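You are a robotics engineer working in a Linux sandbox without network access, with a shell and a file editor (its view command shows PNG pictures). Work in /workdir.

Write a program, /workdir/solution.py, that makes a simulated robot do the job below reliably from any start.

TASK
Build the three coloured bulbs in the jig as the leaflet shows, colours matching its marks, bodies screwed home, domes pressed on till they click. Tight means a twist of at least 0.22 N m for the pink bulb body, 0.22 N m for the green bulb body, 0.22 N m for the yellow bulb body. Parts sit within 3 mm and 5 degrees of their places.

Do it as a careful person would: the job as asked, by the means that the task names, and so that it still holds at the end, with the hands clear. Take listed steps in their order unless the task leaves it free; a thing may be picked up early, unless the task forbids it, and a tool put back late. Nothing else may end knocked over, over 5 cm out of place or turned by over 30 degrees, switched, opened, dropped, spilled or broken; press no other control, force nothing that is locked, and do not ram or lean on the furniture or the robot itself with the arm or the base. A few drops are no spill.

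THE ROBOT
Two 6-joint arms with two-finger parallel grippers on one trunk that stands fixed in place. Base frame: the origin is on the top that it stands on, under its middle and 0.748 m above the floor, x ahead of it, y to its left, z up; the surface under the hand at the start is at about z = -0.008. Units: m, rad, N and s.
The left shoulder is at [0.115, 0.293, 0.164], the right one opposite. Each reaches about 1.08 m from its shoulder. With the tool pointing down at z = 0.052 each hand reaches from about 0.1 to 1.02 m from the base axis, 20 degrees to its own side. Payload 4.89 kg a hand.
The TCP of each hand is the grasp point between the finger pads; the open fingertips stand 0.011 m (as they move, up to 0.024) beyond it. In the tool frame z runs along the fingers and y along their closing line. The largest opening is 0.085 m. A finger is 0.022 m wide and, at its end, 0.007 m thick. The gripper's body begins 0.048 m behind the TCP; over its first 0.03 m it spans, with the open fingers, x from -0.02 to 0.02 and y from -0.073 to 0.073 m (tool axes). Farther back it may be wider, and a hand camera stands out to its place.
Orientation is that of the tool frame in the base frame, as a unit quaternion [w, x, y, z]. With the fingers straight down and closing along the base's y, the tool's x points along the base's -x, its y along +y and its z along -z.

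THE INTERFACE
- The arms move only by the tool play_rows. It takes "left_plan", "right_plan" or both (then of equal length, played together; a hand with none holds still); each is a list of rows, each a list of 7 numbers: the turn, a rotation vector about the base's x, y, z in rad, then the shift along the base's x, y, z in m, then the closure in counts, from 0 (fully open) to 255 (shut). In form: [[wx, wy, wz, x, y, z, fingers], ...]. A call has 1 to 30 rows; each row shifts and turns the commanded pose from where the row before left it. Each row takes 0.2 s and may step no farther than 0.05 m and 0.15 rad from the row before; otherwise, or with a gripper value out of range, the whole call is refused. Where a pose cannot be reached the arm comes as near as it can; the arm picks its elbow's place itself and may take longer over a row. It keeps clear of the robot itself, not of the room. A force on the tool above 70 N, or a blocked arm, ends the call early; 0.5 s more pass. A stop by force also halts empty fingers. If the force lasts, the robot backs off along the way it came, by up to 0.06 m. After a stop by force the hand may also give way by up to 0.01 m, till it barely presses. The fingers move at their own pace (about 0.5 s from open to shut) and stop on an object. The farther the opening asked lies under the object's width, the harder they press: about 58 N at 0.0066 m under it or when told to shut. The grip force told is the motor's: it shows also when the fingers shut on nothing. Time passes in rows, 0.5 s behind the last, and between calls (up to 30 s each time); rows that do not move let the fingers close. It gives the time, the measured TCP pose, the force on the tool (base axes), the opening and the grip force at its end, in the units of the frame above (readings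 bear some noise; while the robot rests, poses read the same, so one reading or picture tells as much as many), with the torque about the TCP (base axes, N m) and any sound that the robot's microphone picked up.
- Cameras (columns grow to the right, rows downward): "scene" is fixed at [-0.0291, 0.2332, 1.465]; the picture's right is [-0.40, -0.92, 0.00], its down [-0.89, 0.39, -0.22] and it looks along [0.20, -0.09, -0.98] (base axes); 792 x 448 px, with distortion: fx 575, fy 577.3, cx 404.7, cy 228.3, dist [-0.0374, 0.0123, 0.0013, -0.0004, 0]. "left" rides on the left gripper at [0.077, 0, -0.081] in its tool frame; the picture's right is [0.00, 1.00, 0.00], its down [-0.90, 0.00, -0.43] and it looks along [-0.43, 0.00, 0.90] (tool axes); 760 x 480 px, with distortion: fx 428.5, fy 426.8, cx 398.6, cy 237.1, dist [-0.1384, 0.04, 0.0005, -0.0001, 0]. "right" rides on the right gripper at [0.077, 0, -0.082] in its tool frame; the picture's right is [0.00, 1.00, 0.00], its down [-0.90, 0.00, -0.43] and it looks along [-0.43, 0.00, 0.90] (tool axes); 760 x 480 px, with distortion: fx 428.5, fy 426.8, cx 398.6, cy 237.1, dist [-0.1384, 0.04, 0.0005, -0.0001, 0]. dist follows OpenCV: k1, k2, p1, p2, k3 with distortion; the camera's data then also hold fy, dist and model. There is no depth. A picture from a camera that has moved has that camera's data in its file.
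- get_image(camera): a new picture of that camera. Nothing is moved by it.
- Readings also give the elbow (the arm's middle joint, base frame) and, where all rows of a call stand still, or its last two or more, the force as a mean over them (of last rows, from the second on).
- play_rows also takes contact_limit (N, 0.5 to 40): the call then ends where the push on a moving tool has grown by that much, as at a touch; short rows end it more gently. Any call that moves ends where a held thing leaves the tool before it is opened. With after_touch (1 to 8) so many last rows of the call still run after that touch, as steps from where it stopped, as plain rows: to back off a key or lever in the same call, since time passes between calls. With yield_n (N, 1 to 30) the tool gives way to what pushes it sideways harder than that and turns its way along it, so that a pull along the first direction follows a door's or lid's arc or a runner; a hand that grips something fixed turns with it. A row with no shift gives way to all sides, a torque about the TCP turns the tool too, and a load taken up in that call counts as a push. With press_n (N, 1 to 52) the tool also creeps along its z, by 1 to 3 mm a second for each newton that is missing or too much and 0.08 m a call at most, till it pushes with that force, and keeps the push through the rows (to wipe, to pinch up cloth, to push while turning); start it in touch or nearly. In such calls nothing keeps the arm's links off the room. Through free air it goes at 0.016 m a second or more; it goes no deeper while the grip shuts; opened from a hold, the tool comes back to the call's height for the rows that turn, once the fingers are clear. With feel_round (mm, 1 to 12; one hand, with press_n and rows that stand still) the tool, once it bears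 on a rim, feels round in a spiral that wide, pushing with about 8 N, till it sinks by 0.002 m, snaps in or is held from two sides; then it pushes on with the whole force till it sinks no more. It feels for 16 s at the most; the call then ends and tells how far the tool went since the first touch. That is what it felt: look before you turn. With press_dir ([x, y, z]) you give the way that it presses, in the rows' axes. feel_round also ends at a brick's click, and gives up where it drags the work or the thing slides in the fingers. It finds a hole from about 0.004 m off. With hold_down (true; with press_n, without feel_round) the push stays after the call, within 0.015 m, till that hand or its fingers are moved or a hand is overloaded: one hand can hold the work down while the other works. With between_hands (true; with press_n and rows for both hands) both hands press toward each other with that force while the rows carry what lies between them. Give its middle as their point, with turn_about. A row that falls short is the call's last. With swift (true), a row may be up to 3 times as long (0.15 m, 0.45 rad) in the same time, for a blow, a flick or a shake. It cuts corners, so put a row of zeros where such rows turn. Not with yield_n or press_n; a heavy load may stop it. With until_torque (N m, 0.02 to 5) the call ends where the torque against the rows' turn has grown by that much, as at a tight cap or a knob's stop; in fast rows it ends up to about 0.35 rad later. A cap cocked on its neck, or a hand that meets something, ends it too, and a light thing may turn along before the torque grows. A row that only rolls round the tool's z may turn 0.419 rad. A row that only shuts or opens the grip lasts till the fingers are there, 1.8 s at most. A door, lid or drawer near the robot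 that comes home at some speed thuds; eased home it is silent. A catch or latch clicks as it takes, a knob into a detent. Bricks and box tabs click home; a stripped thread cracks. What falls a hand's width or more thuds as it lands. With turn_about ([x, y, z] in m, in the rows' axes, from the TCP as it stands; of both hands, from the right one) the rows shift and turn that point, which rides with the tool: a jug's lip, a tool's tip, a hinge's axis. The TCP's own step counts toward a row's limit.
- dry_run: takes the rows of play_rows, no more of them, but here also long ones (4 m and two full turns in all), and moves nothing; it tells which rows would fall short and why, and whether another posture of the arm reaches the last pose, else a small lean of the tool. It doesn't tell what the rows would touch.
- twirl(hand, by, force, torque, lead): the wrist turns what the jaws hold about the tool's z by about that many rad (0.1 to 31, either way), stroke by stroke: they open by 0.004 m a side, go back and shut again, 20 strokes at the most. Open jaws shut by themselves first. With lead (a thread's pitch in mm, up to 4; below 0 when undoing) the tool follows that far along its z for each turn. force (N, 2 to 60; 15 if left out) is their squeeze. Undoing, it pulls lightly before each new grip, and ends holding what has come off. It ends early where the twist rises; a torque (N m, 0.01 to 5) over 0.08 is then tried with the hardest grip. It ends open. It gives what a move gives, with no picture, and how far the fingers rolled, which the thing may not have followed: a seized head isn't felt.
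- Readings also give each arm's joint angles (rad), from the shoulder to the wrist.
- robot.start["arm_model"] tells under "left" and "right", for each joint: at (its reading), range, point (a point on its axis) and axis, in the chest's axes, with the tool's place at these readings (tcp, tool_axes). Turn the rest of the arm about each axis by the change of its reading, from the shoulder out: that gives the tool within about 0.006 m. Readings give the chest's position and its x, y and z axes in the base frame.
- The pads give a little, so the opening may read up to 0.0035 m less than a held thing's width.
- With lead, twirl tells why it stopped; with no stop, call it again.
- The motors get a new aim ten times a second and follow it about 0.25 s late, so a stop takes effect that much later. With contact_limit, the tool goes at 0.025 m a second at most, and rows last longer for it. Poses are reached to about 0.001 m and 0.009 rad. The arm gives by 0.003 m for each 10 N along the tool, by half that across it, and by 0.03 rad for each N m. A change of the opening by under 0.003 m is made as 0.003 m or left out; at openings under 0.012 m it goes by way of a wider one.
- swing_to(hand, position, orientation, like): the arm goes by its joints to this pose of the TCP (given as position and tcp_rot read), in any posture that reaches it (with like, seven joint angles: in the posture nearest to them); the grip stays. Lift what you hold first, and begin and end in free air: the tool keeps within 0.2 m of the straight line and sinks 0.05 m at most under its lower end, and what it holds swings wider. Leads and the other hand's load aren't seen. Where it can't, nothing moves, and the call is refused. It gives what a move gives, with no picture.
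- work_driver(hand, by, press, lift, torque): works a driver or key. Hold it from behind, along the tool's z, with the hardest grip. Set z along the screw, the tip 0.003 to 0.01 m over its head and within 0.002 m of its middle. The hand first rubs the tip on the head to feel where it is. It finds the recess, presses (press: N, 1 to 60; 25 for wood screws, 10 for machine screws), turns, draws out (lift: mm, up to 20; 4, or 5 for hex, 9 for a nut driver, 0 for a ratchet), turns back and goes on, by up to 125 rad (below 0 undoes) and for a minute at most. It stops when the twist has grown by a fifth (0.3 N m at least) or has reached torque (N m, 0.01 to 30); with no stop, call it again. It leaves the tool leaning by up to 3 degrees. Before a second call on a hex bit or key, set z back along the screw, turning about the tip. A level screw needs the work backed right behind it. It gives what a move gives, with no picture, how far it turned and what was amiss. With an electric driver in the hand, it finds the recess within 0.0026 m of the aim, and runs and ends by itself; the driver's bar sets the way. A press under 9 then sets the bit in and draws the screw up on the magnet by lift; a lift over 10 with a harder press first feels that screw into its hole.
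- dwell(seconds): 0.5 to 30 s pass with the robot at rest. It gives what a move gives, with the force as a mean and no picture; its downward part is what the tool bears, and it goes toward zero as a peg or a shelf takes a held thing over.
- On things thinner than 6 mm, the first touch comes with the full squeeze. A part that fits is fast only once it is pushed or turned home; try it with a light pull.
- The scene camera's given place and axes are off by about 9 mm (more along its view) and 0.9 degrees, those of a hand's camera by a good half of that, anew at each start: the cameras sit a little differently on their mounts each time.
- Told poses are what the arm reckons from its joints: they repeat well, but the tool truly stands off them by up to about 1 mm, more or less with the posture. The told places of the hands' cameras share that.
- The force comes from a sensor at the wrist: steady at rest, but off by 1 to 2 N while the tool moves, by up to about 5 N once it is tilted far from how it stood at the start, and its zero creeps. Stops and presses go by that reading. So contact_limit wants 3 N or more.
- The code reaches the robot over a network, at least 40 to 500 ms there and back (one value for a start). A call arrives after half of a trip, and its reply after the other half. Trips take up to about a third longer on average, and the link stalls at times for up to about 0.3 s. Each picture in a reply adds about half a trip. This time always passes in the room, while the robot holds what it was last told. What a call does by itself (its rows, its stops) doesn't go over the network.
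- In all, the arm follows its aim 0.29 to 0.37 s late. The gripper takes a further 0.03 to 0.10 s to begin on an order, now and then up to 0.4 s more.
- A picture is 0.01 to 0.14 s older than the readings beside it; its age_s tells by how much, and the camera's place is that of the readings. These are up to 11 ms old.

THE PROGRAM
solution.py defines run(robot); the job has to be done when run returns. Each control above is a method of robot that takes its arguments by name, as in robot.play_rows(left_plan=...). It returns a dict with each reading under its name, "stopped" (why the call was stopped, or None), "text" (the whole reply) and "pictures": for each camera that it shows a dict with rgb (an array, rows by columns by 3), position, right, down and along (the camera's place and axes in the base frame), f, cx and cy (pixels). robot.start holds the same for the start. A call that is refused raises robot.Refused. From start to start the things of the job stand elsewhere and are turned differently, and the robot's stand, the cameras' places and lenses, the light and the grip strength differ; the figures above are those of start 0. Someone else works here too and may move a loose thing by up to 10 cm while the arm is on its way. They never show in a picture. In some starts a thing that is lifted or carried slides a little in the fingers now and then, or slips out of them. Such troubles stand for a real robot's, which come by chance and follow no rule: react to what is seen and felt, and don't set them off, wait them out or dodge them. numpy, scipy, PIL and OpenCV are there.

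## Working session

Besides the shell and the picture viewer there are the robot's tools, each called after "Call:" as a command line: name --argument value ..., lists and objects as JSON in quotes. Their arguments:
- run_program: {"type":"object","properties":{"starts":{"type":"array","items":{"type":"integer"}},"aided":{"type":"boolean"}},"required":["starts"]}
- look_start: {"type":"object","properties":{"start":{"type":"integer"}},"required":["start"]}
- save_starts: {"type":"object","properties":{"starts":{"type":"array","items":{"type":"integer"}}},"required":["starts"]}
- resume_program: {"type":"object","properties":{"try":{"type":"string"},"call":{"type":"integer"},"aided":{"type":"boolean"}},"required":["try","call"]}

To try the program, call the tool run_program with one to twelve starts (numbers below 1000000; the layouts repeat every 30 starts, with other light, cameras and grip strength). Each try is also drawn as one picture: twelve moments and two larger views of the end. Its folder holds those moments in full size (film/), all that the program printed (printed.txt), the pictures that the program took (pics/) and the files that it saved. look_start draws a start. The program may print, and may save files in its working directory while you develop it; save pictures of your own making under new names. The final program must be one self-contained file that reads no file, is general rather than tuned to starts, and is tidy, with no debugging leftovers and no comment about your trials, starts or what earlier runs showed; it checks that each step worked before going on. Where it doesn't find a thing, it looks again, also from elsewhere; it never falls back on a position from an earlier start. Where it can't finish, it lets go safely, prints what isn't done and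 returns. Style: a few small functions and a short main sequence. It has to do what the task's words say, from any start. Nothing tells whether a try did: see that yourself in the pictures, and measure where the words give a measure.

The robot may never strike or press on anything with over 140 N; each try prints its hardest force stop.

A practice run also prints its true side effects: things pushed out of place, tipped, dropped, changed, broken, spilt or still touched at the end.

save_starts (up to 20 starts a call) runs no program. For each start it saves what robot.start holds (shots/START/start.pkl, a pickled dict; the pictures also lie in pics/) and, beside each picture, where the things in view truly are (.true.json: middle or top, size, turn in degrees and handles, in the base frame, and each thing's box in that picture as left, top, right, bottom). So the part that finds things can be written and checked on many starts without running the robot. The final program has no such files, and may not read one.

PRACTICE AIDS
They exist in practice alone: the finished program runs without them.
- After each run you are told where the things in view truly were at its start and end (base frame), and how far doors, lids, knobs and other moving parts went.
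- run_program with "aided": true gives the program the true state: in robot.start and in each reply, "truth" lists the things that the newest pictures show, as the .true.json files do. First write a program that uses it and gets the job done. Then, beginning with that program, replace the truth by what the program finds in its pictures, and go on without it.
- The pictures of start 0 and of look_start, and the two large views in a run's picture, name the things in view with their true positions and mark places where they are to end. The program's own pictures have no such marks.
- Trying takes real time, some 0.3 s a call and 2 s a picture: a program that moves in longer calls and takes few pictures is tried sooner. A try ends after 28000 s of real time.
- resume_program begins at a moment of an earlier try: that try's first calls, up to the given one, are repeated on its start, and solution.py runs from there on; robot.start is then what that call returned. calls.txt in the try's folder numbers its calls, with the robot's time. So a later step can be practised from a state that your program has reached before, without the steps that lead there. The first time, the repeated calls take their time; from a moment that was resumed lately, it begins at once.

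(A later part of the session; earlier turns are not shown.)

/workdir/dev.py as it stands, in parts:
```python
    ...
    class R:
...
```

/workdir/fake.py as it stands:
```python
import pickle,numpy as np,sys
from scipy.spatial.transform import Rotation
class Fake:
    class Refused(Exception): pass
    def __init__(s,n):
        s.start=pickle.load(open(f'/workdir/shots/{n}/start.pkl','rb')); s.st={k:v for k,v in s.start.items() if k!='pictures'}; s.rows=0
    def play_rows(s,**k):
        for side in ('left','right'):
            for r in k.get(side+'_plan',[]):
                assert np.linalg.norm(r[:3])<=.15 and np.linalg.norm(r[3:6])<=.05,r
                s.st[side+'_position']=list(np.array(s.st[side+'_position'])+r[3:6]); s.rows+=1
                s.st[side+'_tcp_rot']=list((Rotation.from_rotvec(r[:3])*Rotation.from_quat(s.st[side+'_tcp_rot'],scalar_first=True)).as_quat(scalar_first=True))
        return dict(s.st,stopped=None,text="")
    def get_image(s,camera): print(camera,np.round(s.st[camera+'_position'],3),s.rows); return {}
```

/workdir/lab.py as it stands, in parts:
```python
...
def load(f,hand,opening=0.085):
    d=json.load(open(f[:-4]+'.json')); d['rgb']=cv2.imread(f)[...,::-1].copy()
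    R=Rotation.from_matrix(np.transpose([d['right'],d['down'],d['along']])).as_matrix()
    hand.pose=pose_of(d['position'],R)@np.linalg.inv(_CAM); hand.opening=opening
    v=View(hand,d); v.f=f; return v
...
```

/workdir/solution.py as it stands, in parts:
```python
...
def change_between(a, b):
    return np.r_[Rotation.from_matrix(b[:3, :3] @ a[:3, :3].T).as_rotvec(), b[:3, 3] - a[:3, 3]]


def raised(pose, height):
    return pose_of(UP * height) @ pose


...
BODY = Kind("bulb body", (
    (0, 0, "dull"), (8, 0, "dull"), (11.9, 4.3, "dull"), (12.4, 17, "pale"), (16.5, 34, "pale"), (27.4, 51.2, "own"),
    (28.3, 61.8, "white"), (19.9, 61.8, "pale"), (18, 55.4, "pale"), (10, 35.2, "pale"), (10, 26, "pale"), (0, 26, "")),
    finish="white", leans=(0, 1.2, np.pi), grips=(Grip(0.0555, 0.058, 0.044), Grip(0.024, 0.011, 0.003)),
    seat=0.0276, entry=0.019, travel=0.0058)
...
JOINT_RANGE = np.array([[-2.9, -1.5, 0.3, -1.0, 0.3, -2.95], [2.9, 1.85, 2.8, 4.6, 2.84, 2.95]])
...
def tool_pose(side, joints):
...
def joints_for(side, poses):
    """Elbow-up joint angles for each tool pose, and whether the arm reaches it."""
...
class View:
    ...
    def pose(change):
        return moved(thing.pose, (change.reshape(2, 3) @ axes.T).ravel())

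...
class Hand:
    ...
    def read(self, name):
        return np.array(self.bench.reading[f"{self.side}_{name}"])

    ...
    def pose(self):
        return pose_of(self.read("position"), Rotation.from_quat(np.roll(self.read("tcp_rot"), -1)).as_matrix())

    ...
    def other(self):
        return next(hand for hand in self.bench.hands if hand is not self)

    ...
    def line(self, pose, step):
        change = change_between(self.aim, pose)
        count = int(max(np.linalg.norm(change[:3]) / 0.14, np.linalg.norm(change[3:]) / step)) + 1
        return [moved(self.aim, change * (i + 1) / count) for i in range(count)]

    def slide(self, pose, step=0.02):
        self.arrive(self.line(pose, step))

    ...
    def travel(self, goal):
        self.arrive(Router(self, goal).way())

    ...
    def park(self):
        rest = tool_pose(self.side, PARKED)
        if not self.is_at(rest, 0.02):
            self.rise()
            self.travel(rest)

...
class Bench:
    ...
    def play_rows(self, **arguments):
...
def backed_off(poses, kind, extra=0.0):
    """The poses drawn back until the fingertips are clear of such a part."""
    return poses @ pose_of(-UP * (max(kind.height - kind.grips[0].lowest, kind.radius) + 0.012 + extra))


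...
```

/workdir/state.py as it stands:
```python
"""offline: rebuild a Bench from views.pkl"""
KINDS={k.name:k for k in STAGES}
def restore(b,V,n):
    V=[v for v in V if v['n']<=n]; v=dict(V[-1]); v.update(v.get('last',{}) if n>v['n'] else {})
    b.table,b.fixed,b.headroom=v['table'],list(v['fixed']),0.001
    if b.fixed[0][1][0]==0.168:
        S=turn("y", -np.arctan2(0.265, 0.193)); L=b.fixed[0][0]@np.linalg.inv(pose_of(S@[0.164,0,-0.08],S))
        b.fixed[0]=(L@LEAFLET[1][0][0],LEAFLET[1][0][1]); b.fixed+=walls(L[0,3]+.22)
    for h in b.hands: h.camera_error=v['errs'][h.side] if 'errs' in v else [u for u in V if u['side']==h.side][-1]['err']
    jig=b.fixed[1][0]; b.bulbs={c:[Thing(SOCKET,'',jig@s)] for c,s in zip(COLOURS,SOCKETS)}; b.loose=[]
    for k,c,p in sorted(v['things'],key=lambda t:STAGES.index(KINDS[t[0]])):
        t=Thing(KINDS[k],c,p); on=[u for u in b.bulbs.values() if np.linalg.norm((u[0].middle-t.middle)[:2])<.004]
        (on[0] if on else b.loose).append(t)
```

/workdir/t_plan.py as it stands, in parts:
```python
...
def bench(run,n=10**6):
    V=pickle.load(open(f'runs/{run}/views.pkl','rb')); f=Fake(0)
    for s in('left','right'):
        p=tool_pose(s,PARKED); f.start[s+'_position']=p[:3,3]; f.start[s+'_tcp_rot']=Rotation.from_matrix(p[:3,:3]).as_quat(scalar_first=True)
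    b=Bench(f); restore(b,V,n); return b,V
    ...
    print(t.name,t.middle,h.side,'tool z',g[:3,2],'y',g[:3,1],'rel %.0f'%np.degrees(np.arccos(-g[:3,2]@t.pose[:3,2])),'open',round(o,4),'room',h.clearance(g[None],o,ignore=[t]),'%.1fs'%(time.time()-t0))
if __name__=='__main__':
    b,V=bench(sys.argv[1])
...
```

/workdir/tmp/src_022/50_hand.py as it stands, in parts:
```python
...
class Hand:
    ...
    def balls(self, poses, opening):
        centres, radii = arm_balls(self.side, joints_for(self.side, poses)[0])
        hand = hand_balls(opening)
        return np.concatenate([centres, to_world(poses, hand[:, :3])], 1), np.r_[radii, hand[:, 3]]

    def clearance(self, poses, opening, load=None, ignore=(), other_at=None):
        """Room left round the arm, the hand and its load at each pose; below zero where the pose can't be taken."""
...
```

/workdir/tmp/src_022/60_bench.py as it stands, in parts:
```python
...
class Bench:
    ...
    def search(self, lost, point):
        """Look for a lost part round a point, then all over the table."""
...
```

Call:
run_program --starts '[30,33,35,39,52,57]' --aided true

```text
start 30: the program ran to its end; ended at 290 s after 115 calls; force stops 2, the hardest at 556 N; side effects: pressed on lb stand with the arm or base; picture: runs/023_start30/film.png
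truly, at the start (base frame, m): bulb driver middle [0.189, 0.095, 0.019], turned -157.0 degrees; heat sink middle [0.372, 0.377, 0.0], turned 58.0 degrees; pink light disc middle [0.19, -0.172, -0.002], turned 16.0 degrees; bulb driver middle [0.333, 0.45, 0.019], turned 172.0 degrees; heat sink middle [0.51, -0.003, 0.0], turned -33.0 degrees; green light disc middle [0.307, -0.219, -0.002], turned 131.0 degrees; bulb driver middle [0.093, 0.117, 0.019], turned 167.0 degrees; heat sink middle [0.157, 0.311, 0.0], turned -154.0 degrees; yellow light disc middle [0.199, -0.325, -0.002], turned 7.0 degrees; pink bulb body middle [0.386, 0.06, 0.029], turned -84.0 degrees; pink bulb dome middle [0.49, -0.204, 0.013], turned 168.0 degrees; green bulb body middle [0.158, 0.029, 0.023], turned 157.0 degrees; yellow bulb body middle [0.492, 0.239, 0.023], turned -120.0 degrees; yellow bulb dome middle [0.414, -0.158, 0.013], turned -77.0 degrees; leaflet middle [0.661, -0.085, 0.125], turned -102.0 degrees
truly, at the end (base frame, m): bulb driver middle [0.189, 0.095, 0.019], turned -157.0 degrees; heat sink middle [0.372, 0.377, 0.0], turned 58.0 degrees; bulb driver middle [0.333, 0.45, 0.019], turned 172.0 degrees; bulb driver middle [0.093, 0.117, 0.019], turned 167.0 degrees; heat sink middle [0.157, 0.311, 0.0], turned -154.0 degrees; pink bulb body middle [0.608, 0.156, 0.012], turned -99.0 degrees; green bulb body middle [0.158, 0.029, 0.023], turned 157.0 degrees; yellow bulb body middle [0.492, 0.239, 0.023], turned -120.0 degrees; leaflet middle [0.682, -0.09, 0.125], turned -107.0 degrees
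Trying again: dropped pink bulb body.
Trying again: the left hand did not arrive: it fell short.
Giving up the pink bulb: the left arm finds no clear way.
Giving up the green bulb: something unseen is in the arms' way.
Giving up the yellow bulb: something unseen is in the arms' way.
Not done: the pink bulb's bulb body, the pink bulb's bulb driver, the pink bulb's heat sink, the pink bulb's light disc, the pink bulb's bulb dome, the green bulb's bulb body, the green bulb's bulb driver, the green bulb's heat sink, the green bulb's light disc, the green bulb's bulb dome, the yellow bulb's bulb body, the yellow bulb's bulb driver, the yellow bulb's heat sink, the yellow bulb's light disc, the yellow bulb's bulb dome.
END leaflet moved 0.0 [0, 0, 0] cpu 63 wall 250 MB 246

start 33: the program ran to its end; ended at 3126 s after 1276 calls; force stops 0; side effects: none; picture: runs/023_start33/film.png
truly, at the start (base frame, m): bulb driver middle [0.304, 0.41, 0.024], turned 115.0 degrees; heat sink middle [0.345, 0.312, 0.005], turned 15.0 degrees; pink light disc middle [0.282, -0.387, 0.003], turned 28.0 degrees; bulb driver middle [0.203, 0.042, 0.024], turned -57.0 degrees; heat sink middle [0.221, 0.281, 0.005], turned 17.0 degrees; green light disc middle [0.467, -0.094, 0.003], turned -64.0 degrees; bulb driver middle [0.285, 0.354, 0.024], turned 84.0 degrees; heat sink middle [0.476, 0.209, 0.005], turned -40.0 degrees; yellow light disc middle [0.349, -0.146, 0.003], turned 89.0 degrees; pink bulb body middle [0.148, 0.119, 0.028], turned 174.0 degrees; pink bulb dome middle [0.325, -0.255, 0.018], turned 161.0 degrees; green bulb body middle [0.176, -0.051, 0.028], turned -163.0 degrees; green bulb dome middle [0.592, -0.241, 0.018], turned 106.0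 degrees; yellow bulb body middle [0.132, 0.277, 0.028], turned -89.0 degrees; yellow bulb dome middle [0.194, -0.167, 0.018], turned -6.0 degrees; leaflet middle [0.689, 0.138, 0.13], turned -85.0 degrees
truly, at the end (base frame, m): bulb driver middle [0.304, 0.41, 0.024], turned 115.0 degrees; heat sink middle [0.288, 0.164, 0.083], turned -14.0 degrees; pink light disc middle [0.288, 0.165, 0.096], turned 136.0 degrees; bulb driver middle [0.163, 0.115, 0.007], turned -164.0 degrees; heat sink middle [0.219, -0.028, 0.005], turned -121.0 degrees; bulb driver middle [0.289, 0.164, 0.072], turned -3.0 degrees; heat sink middle [0.476, 0.209, 0.005], turned -40.0 degrees; pink bulb body middle [0.289, 0.164, 0.05], turned 116.0 degrees; pink bulb dome middle [0.366, 0.303, 0.018], turned -92.0 degrees; green bulb body middle [0.305, 0.065, 0.05], turned 16.0 degrees; green bulb dome middle [0.592, -0.241, 0.018], turned 106.0 degrees; yellow bulb dome middle [0.194, -0.167, 0.018], turned -6.0 degrees
Trying again: dropped pink bulb body.
Trying again: dropped bulb driver.
Trying again: the bulb driver is not where it was.
Giving up the green bulb: the bulb driver could not be put on the green bulb.
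Giving up the yellow bulb: the bulb driver could not be put on the yellow bulb.
Trying again: dropped heat sink.
Trying again: dropped pink light disc.
Trying again: dropped pink bulb dome.
Trying again: the pink bulb dome is not where it was.
Trying again: something lies under the pink bulb dome.
Trying again: the pink bulb dome has turned in the fingers.
Trying again: the pink bulb dome has turned in the fingers.
Trying again: the pink bulb dome is not where it was.
Trying again: the pink bulb dome does not go in.
Trying again: the pink bulb dome is not where it was.
Trying again: the pink bulb dome has turned in the fingers.
Trying again: the pink bulb dome is not where it was.
Giving up the pink bulb: the bulb dome could not be put on the pink bulb.
Not done: the pink bulb's bulb dome, the green bulb's bulb driver, the green bulb's heat sink, the green bulb's light disc, the green bulb's bulb dome, the yellow bulb's bulb driver, the yellow bulb's heat sink, the yellow bulb's light disc, the yellow bulb's bulb dome.
END leaflet moved 0.0 [4, 1, 1] cpu 256 wall 2211 MB 245

start 35: the program ran to its end; ended at 2504 s after 979 calls; force stops 0; side effects: none; picture: runs/023_start35/film.png
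truly, at the start (base frame, m): bulb driver middle [0.518, 0.156, 0.019], turned 166.0 degrees; heat sink middle [0.291, 0.428, 0.0], turned -80.0 degrees; pink light disc middle [0.176, -0.18, -0.001], turned 71.0 degrees; bulb driver middle [0.399, 0.365, 0.019], turned -67.0 degrees; heat sink middle [0.157, 0.299, 0.0], turned -101.0 degrees; green light disc middle [0.2, -0.108, -0.001], turned -135.0 degrees; bulb driver middle [0.331, 0.267, 0.019], turned -4.0 degrees; heat sink middle [0.451, 0.29, 0.0], turned 168.0 degrees; yellow light disc middle [0.218, -0.361, -0.001], turned -33.0 degrees; pink bulb body middle [0.239, 0.004, 0.024], turned -132.0 degrees; pink bulb dome middle [0.474, -0.168, 0.014], turned 168.0 degrees; green bulb body middle [0.366, -0.141, 0.024], turned 45.0 degrees; green bulb dome middle [0.363, -0.297, 0.014], turned -166.0 degrees; yellow bulb body middle [0.189, 0.194, 0.024], turned -77.0 degrees; yellow bulb dome middle [0.486, -0.314, 0.014], turned -9.0 degrees; leaflet middle [0.678, -0.093, 0.125], turned -89.0 degrees
truly, at the end (base frame, m): heat sink middle [0.308, 0.012, 0.078], turned -95.0 degrees; bulb driver middle [0.307, -0.089, 0.067], turned -127.0 degrees; green light disc middle [0.308, 0.012, 0.092], turned -135.0 degrees; heat sink middle [0.307, -0.089, 0.078], turned -55.0 degrees; yellow light disc middle [0.307, -0.089, 0.092], turned 42.0 degrees; pink bulb body middle [0.308, 0.111, 0.046], turned -10.0 degrees; pink bulb dome middle [0.308, 0.111, 0.098], turned 105.0 degrees; green bulb body middle [0.308, 0.011, 0.046], turned -104.0 degrees; green bulb dome middle [0.308, 0.011, 0.098], turned -120.0 degrees; yellow bulb body middle [0.307, -0.089, 0.046], turned 88.0 degrees; yellow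 bulb dome middle [0.307, -0.089, 0.098], turned 49.0 degrees
Trying again: dropped pink bulb body.
Trying again: dropped bulb driver.
Trying again: the left fingers did not close on the part.
Trying again: the left fingers did not close on the part.
Trying again: the bulb driver is not where it was.
Trying again: the left fingers did not close on the part.
Trying again: dropped heat sink.
Trying again: the heat sink is not where it was.
Trying again: the right hand does not reach there.
Trying again: dropped pink light disc.
Trying again: dropped pink bulb dome.
Trying again: the pink bulb dome is not where it was.
Trying again: the pink bulb dome is not where it was.
Trying again: the pink bulb dome has turned in the fingers.
Trying again: the yellow bulb dome is not where it was.
All three bulbs are built.
END leaflet moved 0.0 [5, 5, 5] cpu 122 wall 1642 MB 245

start 39: the program ran to its end; ended at 2760 s after 1293 calls; force stops 0; side effects: none; picture: runs/023_start39/film.png
truly, at the start (base frame, m): bulb driver middle [0.258, -0.2, 0.019], turned -90.0 degrees; heat sink middle [0.139, -0.031, 0.0], turned 101.0 degrees; pink light disc middle [0.431, -0.478, -0.002], turned 12.0 degrees; bulb driver middle [0.463, 0.269, 0.019], turned 75.0 degrees; heat sink middle [0.128, 0.227, 0.0], turned 165.0 degrees; green light disc middle [0.239, -0.147, -0.002], turned 30.0 degrees; bulb driver middle [0.423, 0.373, 0.019], turned 150.0 degrees; heat sink middle [0.347, 0.201, 0.0], turned -165.0 degrees; yellow light disc middle [0.535, -0.266, -0.002], turned 32.0 degrees; pink bulb body middle [0.414, -0.338, 0.023], turned 156.0 degrees; pink bulb dome middle [0.577, -0.437, 0.013], turned -118.0 degrees; green bulb body middle [0.388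, -0.107, 0.016], turned 80.0 degrees; green bulb dome middle [0.2, -0.287, 0.013], turned 136.0 degrees; yellow bulb body middle [0.279, 0.138, 0.023], turned -166.0 degrees; leaflet middle [0.675, -0.027, 0.125], turned -75.0 degrees; flex spool middle [0.847, -0.563, 0.022], turned -38.0 degrees
truly, at the end (base frame, m): bulb driver middle [0.465, -0.324, 0.002], turned 105.0 degrees; heat sink middle [0.305, 0.021, 0.078], turned 126.0 degrees; heat sink middle [0.128, 0.227, 0.0], turned 165.0 degrees; green light disc middle [0.239, -0.147, -0.002], turned 30.0 degrees; bulb driver middle [0.423, 0.373, 0.019], turned 150.0 degrees; heat sink middle [0.347, 0.201, 0.0], turned -165.0 degrees; yellow light disc middle [0.535, -0.266, -0.002], turned 32.0 degrees; pink bulb body middle [0.305, 0.02, 0.045], turned 36.0 degrees; pink bulb dome middle [0.306, 0.02, 0.118], turned -15.0 degrees; green bulb body middle [0.322, -0.078, 0.045], turned 85.0 degrees; green bulb dome middle [0.2, -0.287, 0.013], turned 136.0 degrees; yellow bulb body middle [0.34, -0.177, 0.045], turned -20.0 degrees; yellow bulb dome middle [0.23, -0.473, 0.013], turned -4.0 degrees
Trying again: the green bulb body is not where it was.
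Trying again: dropped green bulb body.
Trying again: dropped bulb driver.
Trying again: the bulb driver is not where it was.
Giving up the green bulb: the bulb driver could not be put on the green bulb.
Giving up the yellow bulb: the bulb driver could not be put on the yellow bulb.
Trying again: dropped heat sink.
Trying again: dropped pink light disc.
Trying again: dropped pink bulb dome.
Trying again: the pink bulb dome is not where it was.
Trying again: the pink bulb dome has turned in the fingers.
Trying again: the pink bulb dome is not where it was.
Trying again: the pink bulb dome slipped out of the left hand.
Trying again: the left hand did not arrive: it fell short.
Giving up the pink bulb: no bulb dome is to be found for the pink bulb.
Not done: the pink bulb's bulb dome, the green bulb's bulb driver, the green bulb's heat sink, the green bulb's light disc, the green bulb's bulb dome, the yellow bulb's bulb driver, the yellow bulb's heat sink, the yellow bulb's light disc, the yellow bulb's bulb dome.
END leaflet moved 0.0 [4, 1, 1] cpu 305 wall 2127 MB 248

start 52: the program ran to its end; ended at 2712 s after 1178 calls; force stops 0; side effects: none; picture: runs/023_start52/film.png
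truly, at the start (base frame, m): bulb driver middle [0.327, 0.05, 0.024], turned 36.0 degrees; heat sink middle [0.396, 0.032, 0.005], turned 85.0 degrees; pink light disc middle [0.125, -0.212, 0.004], turned 31.0 degrees; bulb driver middle [0.102, -0.089, 0.024], turned 38.0 degrees; heat sink middle [0.484, -0.025, 0.005], turned -48.0 degrees; green light disc middle [0.397, -0.26, 0.004], turned -78.0 degrees; bulb driver middle [0.387, 0.219, 0.024], turned -161.0 degrees; heat sink middle [0.077, 0.11, 0.005], turned 141.0 degrees; yellow light disc middle [0.453, -0.417, 0.004], turned 122.0 degrees; pink bulb body middle [0.212, -0.199, 0.029], turned -116.0 degrees; pink bulb dome middle [0.273, -0.566, 0.019], turned 152.0 degrees; green bulb body middle [0.599, -0.4, 0.029], turned 34.0 degrees; green bulb dome middle [0.413, -0.625, 0.019], turned 40.0 degrees; yellow bulb body middle [0.305, -0.367, 0.029], turned 37.0 degrees; yellow bulb dome middle [0.175, -0.65, 0.019], turned -157.0 degrees; leaflet middle [0.648, -0.084, 0.13], turned -81.0 degrees
truly, at the end (base frame, m): bulb driver middle [0.146, 0.047, 0.008], turned 119.0 degrees; heat sink middle [0.419, 0.116, 0.005], turned -144.0 degrees; pink light disc middle [0.125, -0.212, 0.004], turned 31.0 degrees; heat sink middle [0.315, -0.174, 0.083], turned -62.0 degrees; green light disc middle [0.315, -0.175, 0.097], turned 91.0 degrees; bulb driver middle [0.387, 0.219, 0.024], turned -161.0 degrees; heat sink middle [0.077, 0.11, 0.005], turned 141.0 degrees; yellow light disc middle [0.453, -0.417, 0.004], turned 122.0 degrees; pink bulb body middle [0.302, -0.075, 0.051], turned -154.0 degrees; pink bulb dome middle [0.273, -0.566, 0.019], turned 152.0 degrees; green bulb body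 middle [0.315, -0.174, 0.051], turned -114.0 degrees; green bulb dome middle [0.163, -0.089, 0.019], turned -121.0 degrees; yellow bulb body middle [0.329, -0.273, 0.051], turned -145.0 degrees
Trying again: dropped pink bulb body.
Trying again: dropped bulb driver.
Trying again: the bulb driver is not where it was.
Trying again: the bulb driver is not where it was.
Trying again: the bulb driver is not where it was.
Trying again: the bulb driver is not where it was.
Giving up the pink bulb: the bulb driver could not be put on the pink bulb.
Trying again: the bulb driver is not where it was.
Trying again: the bulb driver is not where it was.
Trying again: the bulb driver is not where it was.
Trying again: the bulb driver is not where it was.
Giving up the yellow bulb: the bulb driver could not be put on the yellow bulb.
Trying again: dropped heat sink.
Trying again: the green light disc is not where it was.
Trying again: the green light disc is not where it was.
Trying again: dropped green light disc.
Trying again: dropped green bulb dome.
Trying again: the green bulb dome is not where it was.
Trying again: the green bulb dome does not go in.
Trying again: the green bulb dome has turned in the fingers.
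Trying again: the green bulb dome is not where it was.
Trying again: the green bulb dome slipped out of the right hand.
Trying again: the green bulb dome has turned in the fingers.
Trying again: the green bulb dome is not where it was.
Trying again: the green bulb dome has turned in the fingers.
Trying again: the green bulb dome is not where it was.
Giving up the green bulb: the bulb dome could not be put on the green bulb.
Not done: the pink bulb's bulb driver, the pink bulb's heat sink, the pink bulb's light disc, the pink bulb's bulb dome, the green bulb's bulb dome, the yellow bulb's bulb driver, the yellow bulb's heat sink, the yellow bulb's light disc, the yellow bulb's bulb dome.
END leaflet moved 0.0 [1, 4, 1] cpu 290 wall 2076 MB 239

start 57: the program ran to its end; ended at 2259 s after 1069 calls; force stops 0; side effects: none; picture: runs/023_start57/film.png
truly, at the start (base frame, m): bulb driver middle [0.456, 0.323, 0.025], turned -94.0 degrees; heat sink middle [0.318, 0.406, 0.006], turned 33.0 degrees; pink light disc middle [0.159, -0.082, 0.004], turned -81.0 degrees; bulb driver middle [0.118, 0.216, 0.025], turned 58.0 degrees; heat sink middle [0.258, 0.288, 0.006], turned -143.0 degrees; green light disc middle [0.286, -0.338, 0.004], turned -97.0 degrees; bulb driver middle [0.184, 0.282, 0.025], turned 123.0 degrees; heat sink middle [0.221, 0.139, 0.006], turned 116.0 degrees; yellow light disc middle [0.417, -0.197, 0.004], turned -146.0 degrees; pink bulb body middle [0.239, -0.168, 0.029], turned -120.0 degrees; pink bulb dome middle [0.55, -0.295, 0.019], turned -61.0 degrees; green bulb body middle [0.174, -0.004, 0.029], turned -170.0 degrees; green bulb dome middle [0.13, -0.253, 0.019], turned -119.0 degrees; yellow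 bulb body middle [0.524, -0.072, 0.029], turned 55.0 degrees; yellow bulb dome middle [0.435, -0.287, 0.019], turned 161.0 degrees; leaflet middle [0.699, 0.008, 0.131], turned -88.0 degrees
truly, at the end (base frame, m): pink light disc middle [0.159, -0.082, 0.004], turned -81.0 degrees; bulb driver middle [0.188, 0.011, 0.008], turned -136.0 degrees; heat sink middle [0.258, 0.288, 0.006], turned -143.0 degrees; heat sink middle [0.221, 0.139, 0.006], turned 116.0 degrees; yellow light disc middle [0.425, -0.194, 0.004], turned -146.0 degrees; pink bulb body middle [0.308, 0.095, 0.051], turned -166.0 degrees; pink bulb dome middle [0.55, -0.295, 0.019], turned -61.0 degrees; green bulb body middle [0.304, -0.005, 0.051], turned 25.0 degrees; green bulb dome middle [0.13, -0.253, 0.019], turned -119.0 degrees; yellow bulb body middle [0.3, -0.104, 0.051], turned -125.0 degrees
Trying again: dropped pink bulb body.
Trying again: dropped bulb driver.
Giving up the pink bulb: the bulb driver could not be put on the pink bulb.
Giving up the green bulb: the bulb driver could not be put on the green bulb.
Giving up the yellow bulb: the bulb driver could not be put on the yellow bulb.
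Not done: the pink bulb's bulb driver, the pink bulb's heat sink, the pink bulb's light disc, the pink bulb's bulb dome, the green bulb's bulb driver, the green bulb's heat sink, the green bulb's light disc, the green bulb's bulb dome, the yellow bulb's bulb driver, the yellow bulb's heat sink, the yellow bulb's light disc, the yellow bulb's bulb dome.
END leaflet moved 0.0 [1, 1, 1] cpu 264 wall 1661 MB 236
```

```bash
cd /workdir; tail -22 runs/023_start30/log.txt | cut -c1-260; tail -22 runs/023_start30/calls.txt | cut -c1-260
```

```text
  248.9 c95 find_parts pink bulb body [0.508 0.156 0.011] 73 sc 0.78
  248.9 c95 plan_grasp ==== pink bulb body [0.508 0.156 0.011] left tilt 30 open 0.068
  259.1 c98 fitted confirm pink bulb body sc 0.81 d [0.6, -0.1, -0.2] lean 73.6 | true [0.508, 0.157, 0.012] tilt 74 err [0.2, -0.7, -1.4]
  263.3 c100 feel False off [0.5, 0.2, 0.2] F [ 0.7 -1.3  0.9]
  263.3 c101 fitted confirm pink bulb body sc 0.73 d [0.3, 0.0, 0.1] lean 74.1 | true [0.508, 0.157, 0.012] tilt 74 err [0.5, -0.6, -1.2]
  265.8 c103 close_on 0.0557 49.2
  267.7 c104 feel False off [0.2, -0.1, -0.0] F [ 0.2 -1.3 -0.2]
  267.7 c105 check_load pink bulb body sc 0.66 0.67 0.67 lean 74.2 0.0557 48.7 | true [0.508, 0.157, 0.037] tilt 74 err [1.2, -0.5, -1.1]
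  277.1 c108 check_load pink bulb body sc 0.74 0.76 0.76 lean 0.2 0.0557 48.3 | true [0.53, 0.15, 0.054] tilt 1 err [0.2, 0.1, -0.9]
  281.8 c110 feel False off [-0.0, 0.0, -0.3] F [ 0.1 -1.6  0.1]
  284.1 c111 feel True off [0.2, 0.1, 1.4] F [ 0.1 -2.2  1.3]
  286.3 c113 TROUBLE in let_go : the left hand did not arrive: it fell short [] [([0.517, 0.139, 0.058], 0.0685, 0.0)]
  286.3 c114 STOPPED stopped in row 1 (left hand): the force on the tool passed its limit at 496 N (the readings are from after the stop); the commanded pose is now the me
  288.4 c115 STOPPED stopped in row 1 (left hand): the force on the tool passed its limit at 556 N (the readings are from after the stop); the commanded pose is now the me
  289.4 c115 TROUBLE in let_go : the left hand did not arrive: stopped in row 1 (left hand): the force on the tool passed its limit at 556 N (the readings are from after the stop); the commanded pose is now the measured one [] [([0.711, 0.218, 0.217], 0.0675, 
  289.4 c115 TROUBLE in winding_route : the left arm finds no clear way [] [([0.711, 0.218, 0.217], 0.0675, 0.1)]
  289.4 c115 TROUBLE in winding_route : the left arm finds no clear way [] [([0.711, 0.218, 0.217], 0.0675, 0.1)]
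  289.4 c115 TROUBLE in winding_route : the left arm finds no clear way [] [([0.711, 0.218, 0.217], 0.0675, 0.1)]
  289.4 c115 TROUBLE in winding_route : the left arm finds no clear way [] [([0.711, 0.218, 0.217], 0.0675, 0.1)]
  289.4 c115 TROUBLE in winding_route : the left arm finds no clear way [] [([0.711, 0.218, 0.217], 0.0675, 0.1)]
  289.4 c115 TROUBLE in winding_route : the left arm finds no clear way [] [([0.711, 0.218, 0.217], 0.0675, 0.1)]
  289.4 c115 END
94 248.9 s play_rows
95 249.1 s get_image
96 252.7 s play_rows
97 259.1 s play_rows
98 259.2 s get_image
99 260.6 s play_rows
100 263.3 s play_rows
101 263.4 s get_image
102 264.6 s play_rows
103 265.8 s play_rows
104 267.7 s play_rows
105 267.8 s get_image
106 275.9 s play_rows
107 277.1 s play_rows
108 277.2 s get_image
109 280.1 s play_rows
110 281.8 s play_rows
111 284.1 s play_rows
112 285.2 s play_rows
113 286.3 s play_rows
114 288.4 s play_rows
115 289.4 s play_rows
```

View /workdir/runs/023_start30/film.png

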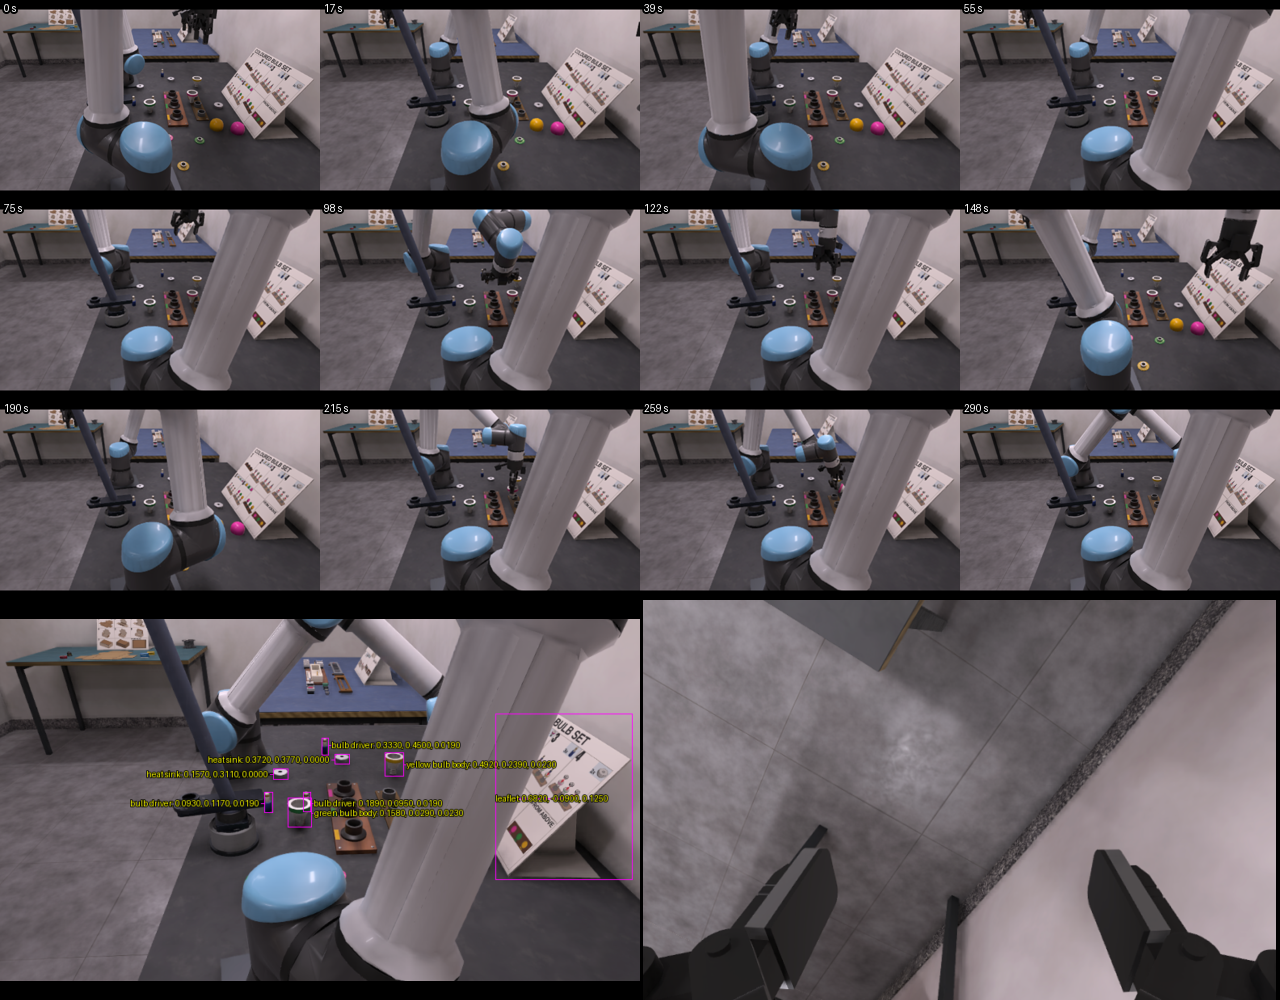

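```bash
cd /workdir && cat > tmp/probe.py <<'EOF'


def run(robot):
    b=Bench(robot); h=b.hands[0]
    print(robot.start['text'][:700])
    print('joints',h.read('joint angles'),'mine',joints_for('left',h.pose[None]))
    goal=backed_off(h.aim,BODY,0.01); P=h.line(goal,0.008)
    print(joints_for('left',np.array(P))[0].round(2))
    rows=[[*map(float,change_between(a,c)),50] for a,c in zip([h.aim]+P,P)]
    print(robot.dry_run(left_plan=rows)['text'][:900])
    r=robot.play_rows(left_plan=rows); print(r['stopped'],r['text'][:900])
EOF
cat src/*.py tmp/probe.py > solution.py
```

```text
(no output)
```

Call:
resume_program --try "023_start30" --call 112

```text
start 30: the program ran to its end; ended at 286 s after 2 calls; force stops 0; side effects: none; picture: runs/024_start30/film.png
truly, at the start (base frame, m): bulb driver middle [0.189, 0.095, 0.019], turned -157.0 degrees; heat sink middle [0.372, 0.377, 0.0], turned 58.0 degrees; pink light disc middle [0.19, -0.172, -0.002], turned 16.0 degrees; bulb driver middle [0.333, 0.45, 0.019], turned 172.0 degrees; heat sink middle [0.51, -0.003, 0.0], turned -33.0 degrees; green light disc middle [0.307, -0.219, -0.002], turned 131.0 degrees; bulb driver middle [0.093, 0.117, 0.019], turned 167.0 degrees; heat sink middle [0.157, 0.311, 0.0], turned -154.0 degrees; yellow light disc middle [0.199, -0.325, -0.002], turned 7.0 degrees; pink bulb body middle [0.386, 0.06, 0.029], turned -84.0 degrees; pink bulb dome middle [0.49, -0.204, 0.013], turned 168.0 degrees; green bulb body middle [0.158, 0.029, 0.023], turned 157.0 degrees; yellow bulb body middle [0.492, 0.239, 0.023], turned -120.0 degrees; yellow bulb dome middle [0.414, -0.158, 0.013], turned -77.0 degrees; leaflet middle [0.661, -0.085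, 0.125], turned -102.0 degrees
truly, at the end (base frame, m): bulb driver middle [0.189, 0.095, 0.019], turned -157.0 degrees; heat sink middle [0.372, 0.377, 0.0], turned 58.0 degrees; bulb driver middle [0.333, 0.45, 0.019], turned 172.0 degrees; heat sink middle [0.51, -0.003, 0.0], turned -33.0 degrees; bulb driver middle [0.093, 0.117, 0.019], turned 167.0 degrees; heat sink middle [0.157, 0.311, 0.0], turned -154.0 degrees; green bulb body middle [0.158, 0.029, 0.023], turned 157.0 degrees; yellow bulb body middle [0.492, 0.239, 0.023], turned -120.0 degrees; leaflet middle [0.661, -0.085, 0.125], turned -102.0 degrees
t: 285.2
left_position: [0.5211, 0.1428, 0.0553]
left_tcp_rot: [-0.184, 0.797, 0.291, 0.495]
left_force: [0.2, -1.9, 1.2]
left_mean force: [-0.03, -1.95, 1.11]
left_ft_torque: [0.09, 0.03, 0.21]
left_opening: 0.0685
left_finger_force: 0.0
left_joint angles: [0.689, 0.672, 0.0, 2.117, 3.131, 2.655, -1.958]
left_elbow: [0.26, 0.246, 0.4959]
right_position: [-0.209, -0.6763, 0.309]
right_tcp_rot: [0.0, 0.981, 0.195, -0.002]
right_force: [-0.6, 0.0, 0.6]
right_mean force: [-0.42, 0.23, 0.49]
right_ft_torque: [0.0, -0.06, -0.03]
right_opening: 0.0851
right_finger_force: 0.1
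right_joint angles: [-2.751, -0.351, 0.0, 1.955, 1.606, 1.571, 0.0]
right_elbow: [0.1979, -0.3709, 0.5632]
left joints allow
joints [ 0.689  0.672  0.     2.117  3.131  2.655 -1.958] mine (array([[ 0.69020912,  0.67089904,  2.11689049,  3.12715566,  2.65427398,
        -1.95670935]]), array([ True]))
[[ 0.7   0.66  2.12  3.09  2.66 -1.93]
 [ 0.72  0.64  2.12  3.06  2.66 -1.9 ]
 [ 0.73  0.63  2.12  3.02  2.67 -1.88]
 [ 0.74  0.62  2.12  2.98  2.67 -1.85]
 [ 0.75  0.6   2.12  2.94  2.67 -1.82]
 [ 0.77  0.59  2.12  2.9   2.67 -1.79]
 [ 0.78  0.58  2.12  2.86  2.68 -1.77]]
left hand would fall short: row 2, 3, 4, 5, 6, 7 (row 2: the arm would meet the robot's body; short by 0.007 m and 0.0 rad; no clear posture reaches the last pose from here; it does with the tool turned by [0.087, 0.07, 0.227] rad about the base axes)
None t: 286.4
left_position: [0.5169, 0.1396, 0.0578]
left_tcp_rot: [-0.184, 0.798, 0.291, 0.496]
left_force: [0.2, -1.2, 0.5]
left_ft_torque: [0.13, -0.04, 0.13]
left_opening: 0.0685
left_finger_force: 0.0
left_joint angles: [0.7, 0.66, 0.0, 2.119, 3.103, 2.658, -1.937]
left_elbow: [0.255, 0.2471, 0.4999]
left hand out of reach, approached as far as the arm can: row 2 (row 2: the arm would meet the robot's body; short by 0.007 m and 0.0 rad)
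right_position: [-0.209, -0.6763, 0.309]
right_tcp_rot: [0.0, 0.981, 0.195, -0.002]
right_force: [-0.5, 0.2, 0.4]
right_ft_torque: [-0.04, -0.07, -0.02]
right_opening: 0.0851
right_finger_force: 0.0
right_joint angles: [-2.751, -0.351, 0.0, 1.955, 1.606, 1.571, 0.0]
right_elbow: [0.1979, -0.3709, 0.5632]
left joints allow a turn about the tool's z of: [1.047, -2.618]
chest position: [0.0001, 0.0, 0.1641]
chest axes: [[1.0, 0.0, 0.0], [0.0, 1.0, 0.0], [0.
```

```bash
cd /workdir && cat > tmp/probe.py <<'EOF'


def run(robot):
    import pickle
    b=Bench(robot); rng=np.random.default_rng(0); out=[]
    for h in b.hands: h.slide(raised(h.aim,.36-h.aim[2,3]))
    for h in b.hands[::-1]:
        h.other.park()
        j0=np.array([0.3,-0.15,1.6,1.45,np.pi/2,0]); h.travel(tool_pose(h.side,j0))
        for i in range(350):
            j=j0+np.r_[rng.uniform(-.3,.3),rng.uniform(0,.6),rng.uniform(-.5,.9),0,0,0]; j[3:]=rng.uniform(*JOINT_RANGE[:,3:])
            if i%2: j[4]=rng.choice([.3,2.84])
            mid=j.copy(); mid[4]=np.pi/2+(j[4]-np.pi/2)*.2
            J=np.vstack([np.linspace(j0,mid,13)[1:],np.linspace(mid,j,19)[1:]]) if i%4<3 else np.linspace(j0,j,31)[1:]
            P=list(tool_pose(h.side,J))
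            rows=[[*map(float,change_between(a,c)),0] for a,c in zip([h.aim]+P,P)]
            try: t=robot.dry_run(**{h.side+'_plan':rows})['text']
            except robot.Refused as e: t='REFUSED '+str(e)
            out.append((h.side,J,t))
    pickle.dump(out,open('dry.pkl','wb'))
    robot.dwell(seconds=.5)
EOF
cat src/*.py tmp/probe.py > solution.py
```

```text
(no output)
```

Call:
run_program --starts '[30]' --aided true

```text
start 30: the program ran to its end; ended at 115 s after 710 calls; force stops 0; side effects: none; picture: runs/025_start30/film.png
truly, at the start (base frame, m): bulb driver middle [0.189, 0.095, 0.019], turned -157.0 degrees; heat sink middle [0.372, 0.377, 0.0], turned 58.0 degrees; pink light disc middle [0.19, -0.172, -0.002], turned 16.0 degrees; bulb driver middle [0.333, 0.45, 0.019], turned 172.0 degrees; heat sink middle [0.51, -0.003, 0.0], turned -33.0 degrees; green light disc middle [0.307, -0.219, -0.002], turned 131.0 degrees; bulb driver middle [0.093, 0.117, 0.019], turned 167.0 degrees; heat sink middle [0.157, 0.311, 0.0], turned -154.0 degrees; yellow light disc middle [0.199, -0.325, -0.002], turned 7.0 degrees; pink bulb body middle [0.386, 0.06, 0.029], turned -84.0 degrees; pink bulb dome middle [0.49, -0.204, 0.013], turned 168.0 degrees; green bulb body middle [0.158, 0.029, 0.023], turned 157.0 degrees; yellow bulb body middle [0.492, 0.239, 0.023], turned -120.0 degrees; yellow bulb dome middle [0.414, -0.158, 0.013], turned -77.0 degrees; leaflet middle [0.661, -0.085, 0.125], turned -102.0 degrees
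truly, at the end (base frame, m): bulb driver middle [0.189, 0.095, 0.019], turned -157.0 degrees; heat sink middle [0.372, 0.377, 0.0], turned 58.0 degrees; bulb driver middle [0.333, 0.45, 0.019], turned 172.0 degrees; heat sink middle [0.51, -0.003, 0.0], turned -33.0 degrees; bulb driver middle [0.093, 0.117, 0.019], turned 167.0 degrees; heat sink middle [0.157, 0.311, 0.0], turned -154.0 degrees; pink bulb body middle [0.386, 0.06, 0.029], turned -84.0 degrees; green bulb body middle [0.158, 0.029, 0.023], turned 157.0 degrees; yellow bulb body middle [0.492, 0.239, 0.023], turned -120.0 degrees
```

```bash
cd /workdir && cat > t_dry.py <<'EOF'
from t_plan import *
import re,collections
D=pickle.load(open('runs/025_start30/dry.pkl','rb'))
b,_=bench('022_start21'); b.loose=[]; b.fixed=[]; b.bulbs={}; b.table=-1
def short(t):
    m=re.search(r'fall short: row ([\d, ]+)',t); return [int(x) for x in m.group(1).split(',')] if m else []
if __name__=='__main__':
  print(collections.Counter(re.sub(r'[-\d.]+(, [-\d.]+)*','#',t)[:170] for _,_,t in D).most_common(20))
  bad=0
  for side,J,t in D:
    h=b.hands[side=='right']; P=tool_pose(side,J); c=h.clearance(P,.085); s=short(t)
    if s and (c[:s[0]]>0).all():
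        i=s[0]-1; C,R=h.balls(P[i:i+1],.085); C=C[0]; G=np.linalg.norm(C[32:,None]-C[None,:29],axis=2)-R[32:,None]-R[:29]; G[-5:-3]=1
        a,k=np.unravel_index(G.argmin(),G.shape); bad+=1
        if bad<45: print(side,J[i].round(2),c[i].round(3),len(s),'min',G.min().round(3),a-len(G),k,re.search(r'\(row \d+: (.{25})',t).group(1))
  print(bad)
EOF
python - < t_dry.py
```

```text
[('every row is in reach', 518), ("left hand would fall short: row # (row #: the arm would meet the robot's body; short by # m and # rad; no clear posture reaches the last pose from here; it does with the ", 71), ("right hand would fall short: row # (row #: the arm would meet the robot's body; short by # m and # rad; no clear posture reaches the last pose from here; it does with the", 66), ("right hand would fall short: row # (row #: the arm would meet the robot's body; short by # m and # rad; another posture of the arm reaches the last pose)", 22), ("left hand would fall short: row # (row #: the arm would meet the robot's body; short by # m and # rad; another posture of the arm reaches the last pose)", 18), ("right hand would fall short: row # (row #: the arm would meet the robot's body; short by # m and # rad; no clear posture reaches the last pose from here)", 3), ("left hand would fall short: row # (row #: the arm would meet the robot's body; short by # m and # rad; no clear posture reaches the last pose from here)", 2)]
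right [ 0.38  0.01  1.16 -0.91  1.84  2.44] 0.047 16 min -0.002 -24 20 the arm would meet the ro
right [ 0.26 -0.14  1.33  2.54  2.63  0.57] 0.019 6 min 0.015 -6 27 the arm would meet the ro
right [0.24 0.35 1.43 2.42 2.76 1.83] 0.062 3 min 0.014 -6 27 the arm would meet the ro
right [0.3  0.17 2.2  1.32 2.67 1.25] 0.049 4 min 0.015 -6 27 the arm would meet the ro
right [0.33 0.34 1.88 0.62 2.84 1.88] 0.057 1 min 0.013 -6 27 the arm would meet the ro
right [0.09 0.16 2.08 0.28 2.46 1.33] 0.041 10 min 0.011 -10 23 the arm would meet the ro
right [0.49 0.14 1.75 3.69 2.67 1.  ] 0.038 5 min 0.013 -10 25 the arm would meet the ro
right [0.16 0.35 1.34 2.28 2.61 1.28] 0.056 5 min 0.015 -6 27 the arm would meet the ro
right [ 0.56  0.08  1.33  3.91  2.73 -2.67] 0.039 3 min 0.014 -6 27 the arm would meet the ro
right [ 0.26  0.35  1.72  3.94  2.67 -2.22] 0.016 5 min 0.013 -24 25 the arm would meet the ro
right [0.28 0.29 1.89 4.48 2.61 2.88] 0.025 5 min 0.001 -8 23 the arm would meet the ro
right [0.31 0.28 1.39 1.63 2.63 1.33] 0.057 6 min 0.015 -6 27 the arm would meet the ro
right [ 0.33 -0.05  1.64  0.63  2.67  0.85] 0.014 4 min 0.013 -10 25 the arm would meet the ro
right [ 0.07  0.01  1.2   1.65  2.59 -1.92] 0.032 7 min 0.016 -6 27 the arm would meet the ro
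right [0.51 0.15 1.45 1.99 2.59 1.  ] 0.047 7 min 0.016 -6 27 the arm would meet the ro
right [0.47 0.09 1.84 1.21 2.67 0.97] 0.037 5 min 0.013 -10 25 the arm would meet the ro
right [ 0.52  0.43  1.15 -0.25  1.81  1.1 ] 0.06 17 min -0.004 -17 20 the arm would meet the ro
right [0.47 0.03 1.18 0.33 2.84 2.23] 0.064 1 min 0.013 -6 27 the arm would meet the ro
right [ 0.14 -0.11  1.54  2.37  2.59  0.97] 0.046 7 min 0.016 -6 27 the arm would meet the ro
right [ 0.57 -0.04  2.27  3.83  2.66  0.88] 0.034 2 min 0.015 -10 25 the arm would meet the ro
right [ 0.04  0.24  1.28 -0.55  1.8   2.53] 0.056 20 min -0.023 -29 20 the arm would meet the ro
right [0.41 0.02 1.3  0.08 2.16 1.11] 0.039 13 min -0.002 -12 21 the arm would meet the ro
right [ 0.47 -0.11  1.55  1.12  2.67  0.86] 0.032 4 min 0.013 -10 25 the arm would meet the ro
right [ 0.38 -0.15  2.17  4.38  2.84  1.87] 0.034 1 min -0.016 -8 23 the arm would meet the ro
right [ 0.22  0.16  1.14  4.31  2.56 -2.45] 0.005 6 min 0.015 -7 23 the arm would meet the ro
right [0.46 0.22 1.8  0.23 2.42 1.15] 0.026 11 min 0.009 -10 22 the arm would meet the ro
right [ 0.41 -0.04  1.7   0.15  2.29  1.05] 0.025 14 min 0.001 -10 22 the arm would meet the ro
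right [ 0.11 -0.03  1.63  0.88  2.69  0.62] 0.006 1 min 0.014 -6 27 the arm would meet the ro
right [ 0.17 -0.02  1.17  3.61  2.66 -2.21] 0.039 3 min 0.014 -24 25 the arm would meet the ro
right [ 0.4  -0.01  1.85 -0.32  1.8   1.02] 0.02 14 min -0.004 -11 21 the arm would meet the ro
right [ 0.54  0.07  1.59  0.47  2.78 -2.55] 0.055 2 min 0.012 -24 25 the arm would meet the ro
right [ 0.31 -0.04  1.96  0.81  2.67 -2.  ] 0.034 5 min 0.014 -24 25 the arm would meet the ro
left [ 0.05  0.38  1.54 -0.04  2.11  1.82] 0.068 14 min -0.01 -29 21 the arm would meet the ro
left [0.05 0.18 1.4  1.36 2.61 0.63] 0.026 5 min 0.015 -6 27 the arm would meet the ro
left [0.23 0.04 1.66 1.4  2.63 1.28] 0.055 6 min 0.015 -6 27 the arm would meet the ro
left [0.07 0.15 1.75 1.46 2.61 1.1 ] 0.049 5 min 0.015 -6 27 the arm would meet the ro
left [0.39 0.18 1.71 3.26 2.71 0.62] 0.013 4 min 0.014 -6 27 the arm would meet the ro
left [0.53 0.25 2.23 1.84 2.59 0.77] 0.036 7 min 0.016 -6 27 the arm would meet the ro
left [0.17 0.13 1.5  0.01 1.95 1.05] 0.062 14 min -0.002 -25 21 the arm would meet the ro
left [0.32 0.35 1.44 2.78 2.78 1.82] 0.059 2 min 0.014 -6 27 the arm would meet the ro
left [ 0.13 -0.11  1.47  0.2   2.54  1.92] 0.062 8 min 0.003 -24 22 the arm would meet the ro
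left [ 0.02  0.37  1.74  3.17  2.61 -2.42] 0.054 5 min 0.015 -6 27 the arm would meet the ro
left [ 0.28 -0.1   1.55  2.32  2.67 -1.6 ] 0.009 4 min 0.015 -6 27 the arm would meet the ro
left [ 0.27  0.03  1.61  1.52  2.65 -2.47] 0.055 4 min 0.015 -6 27 the arm would meet the ro
75
```

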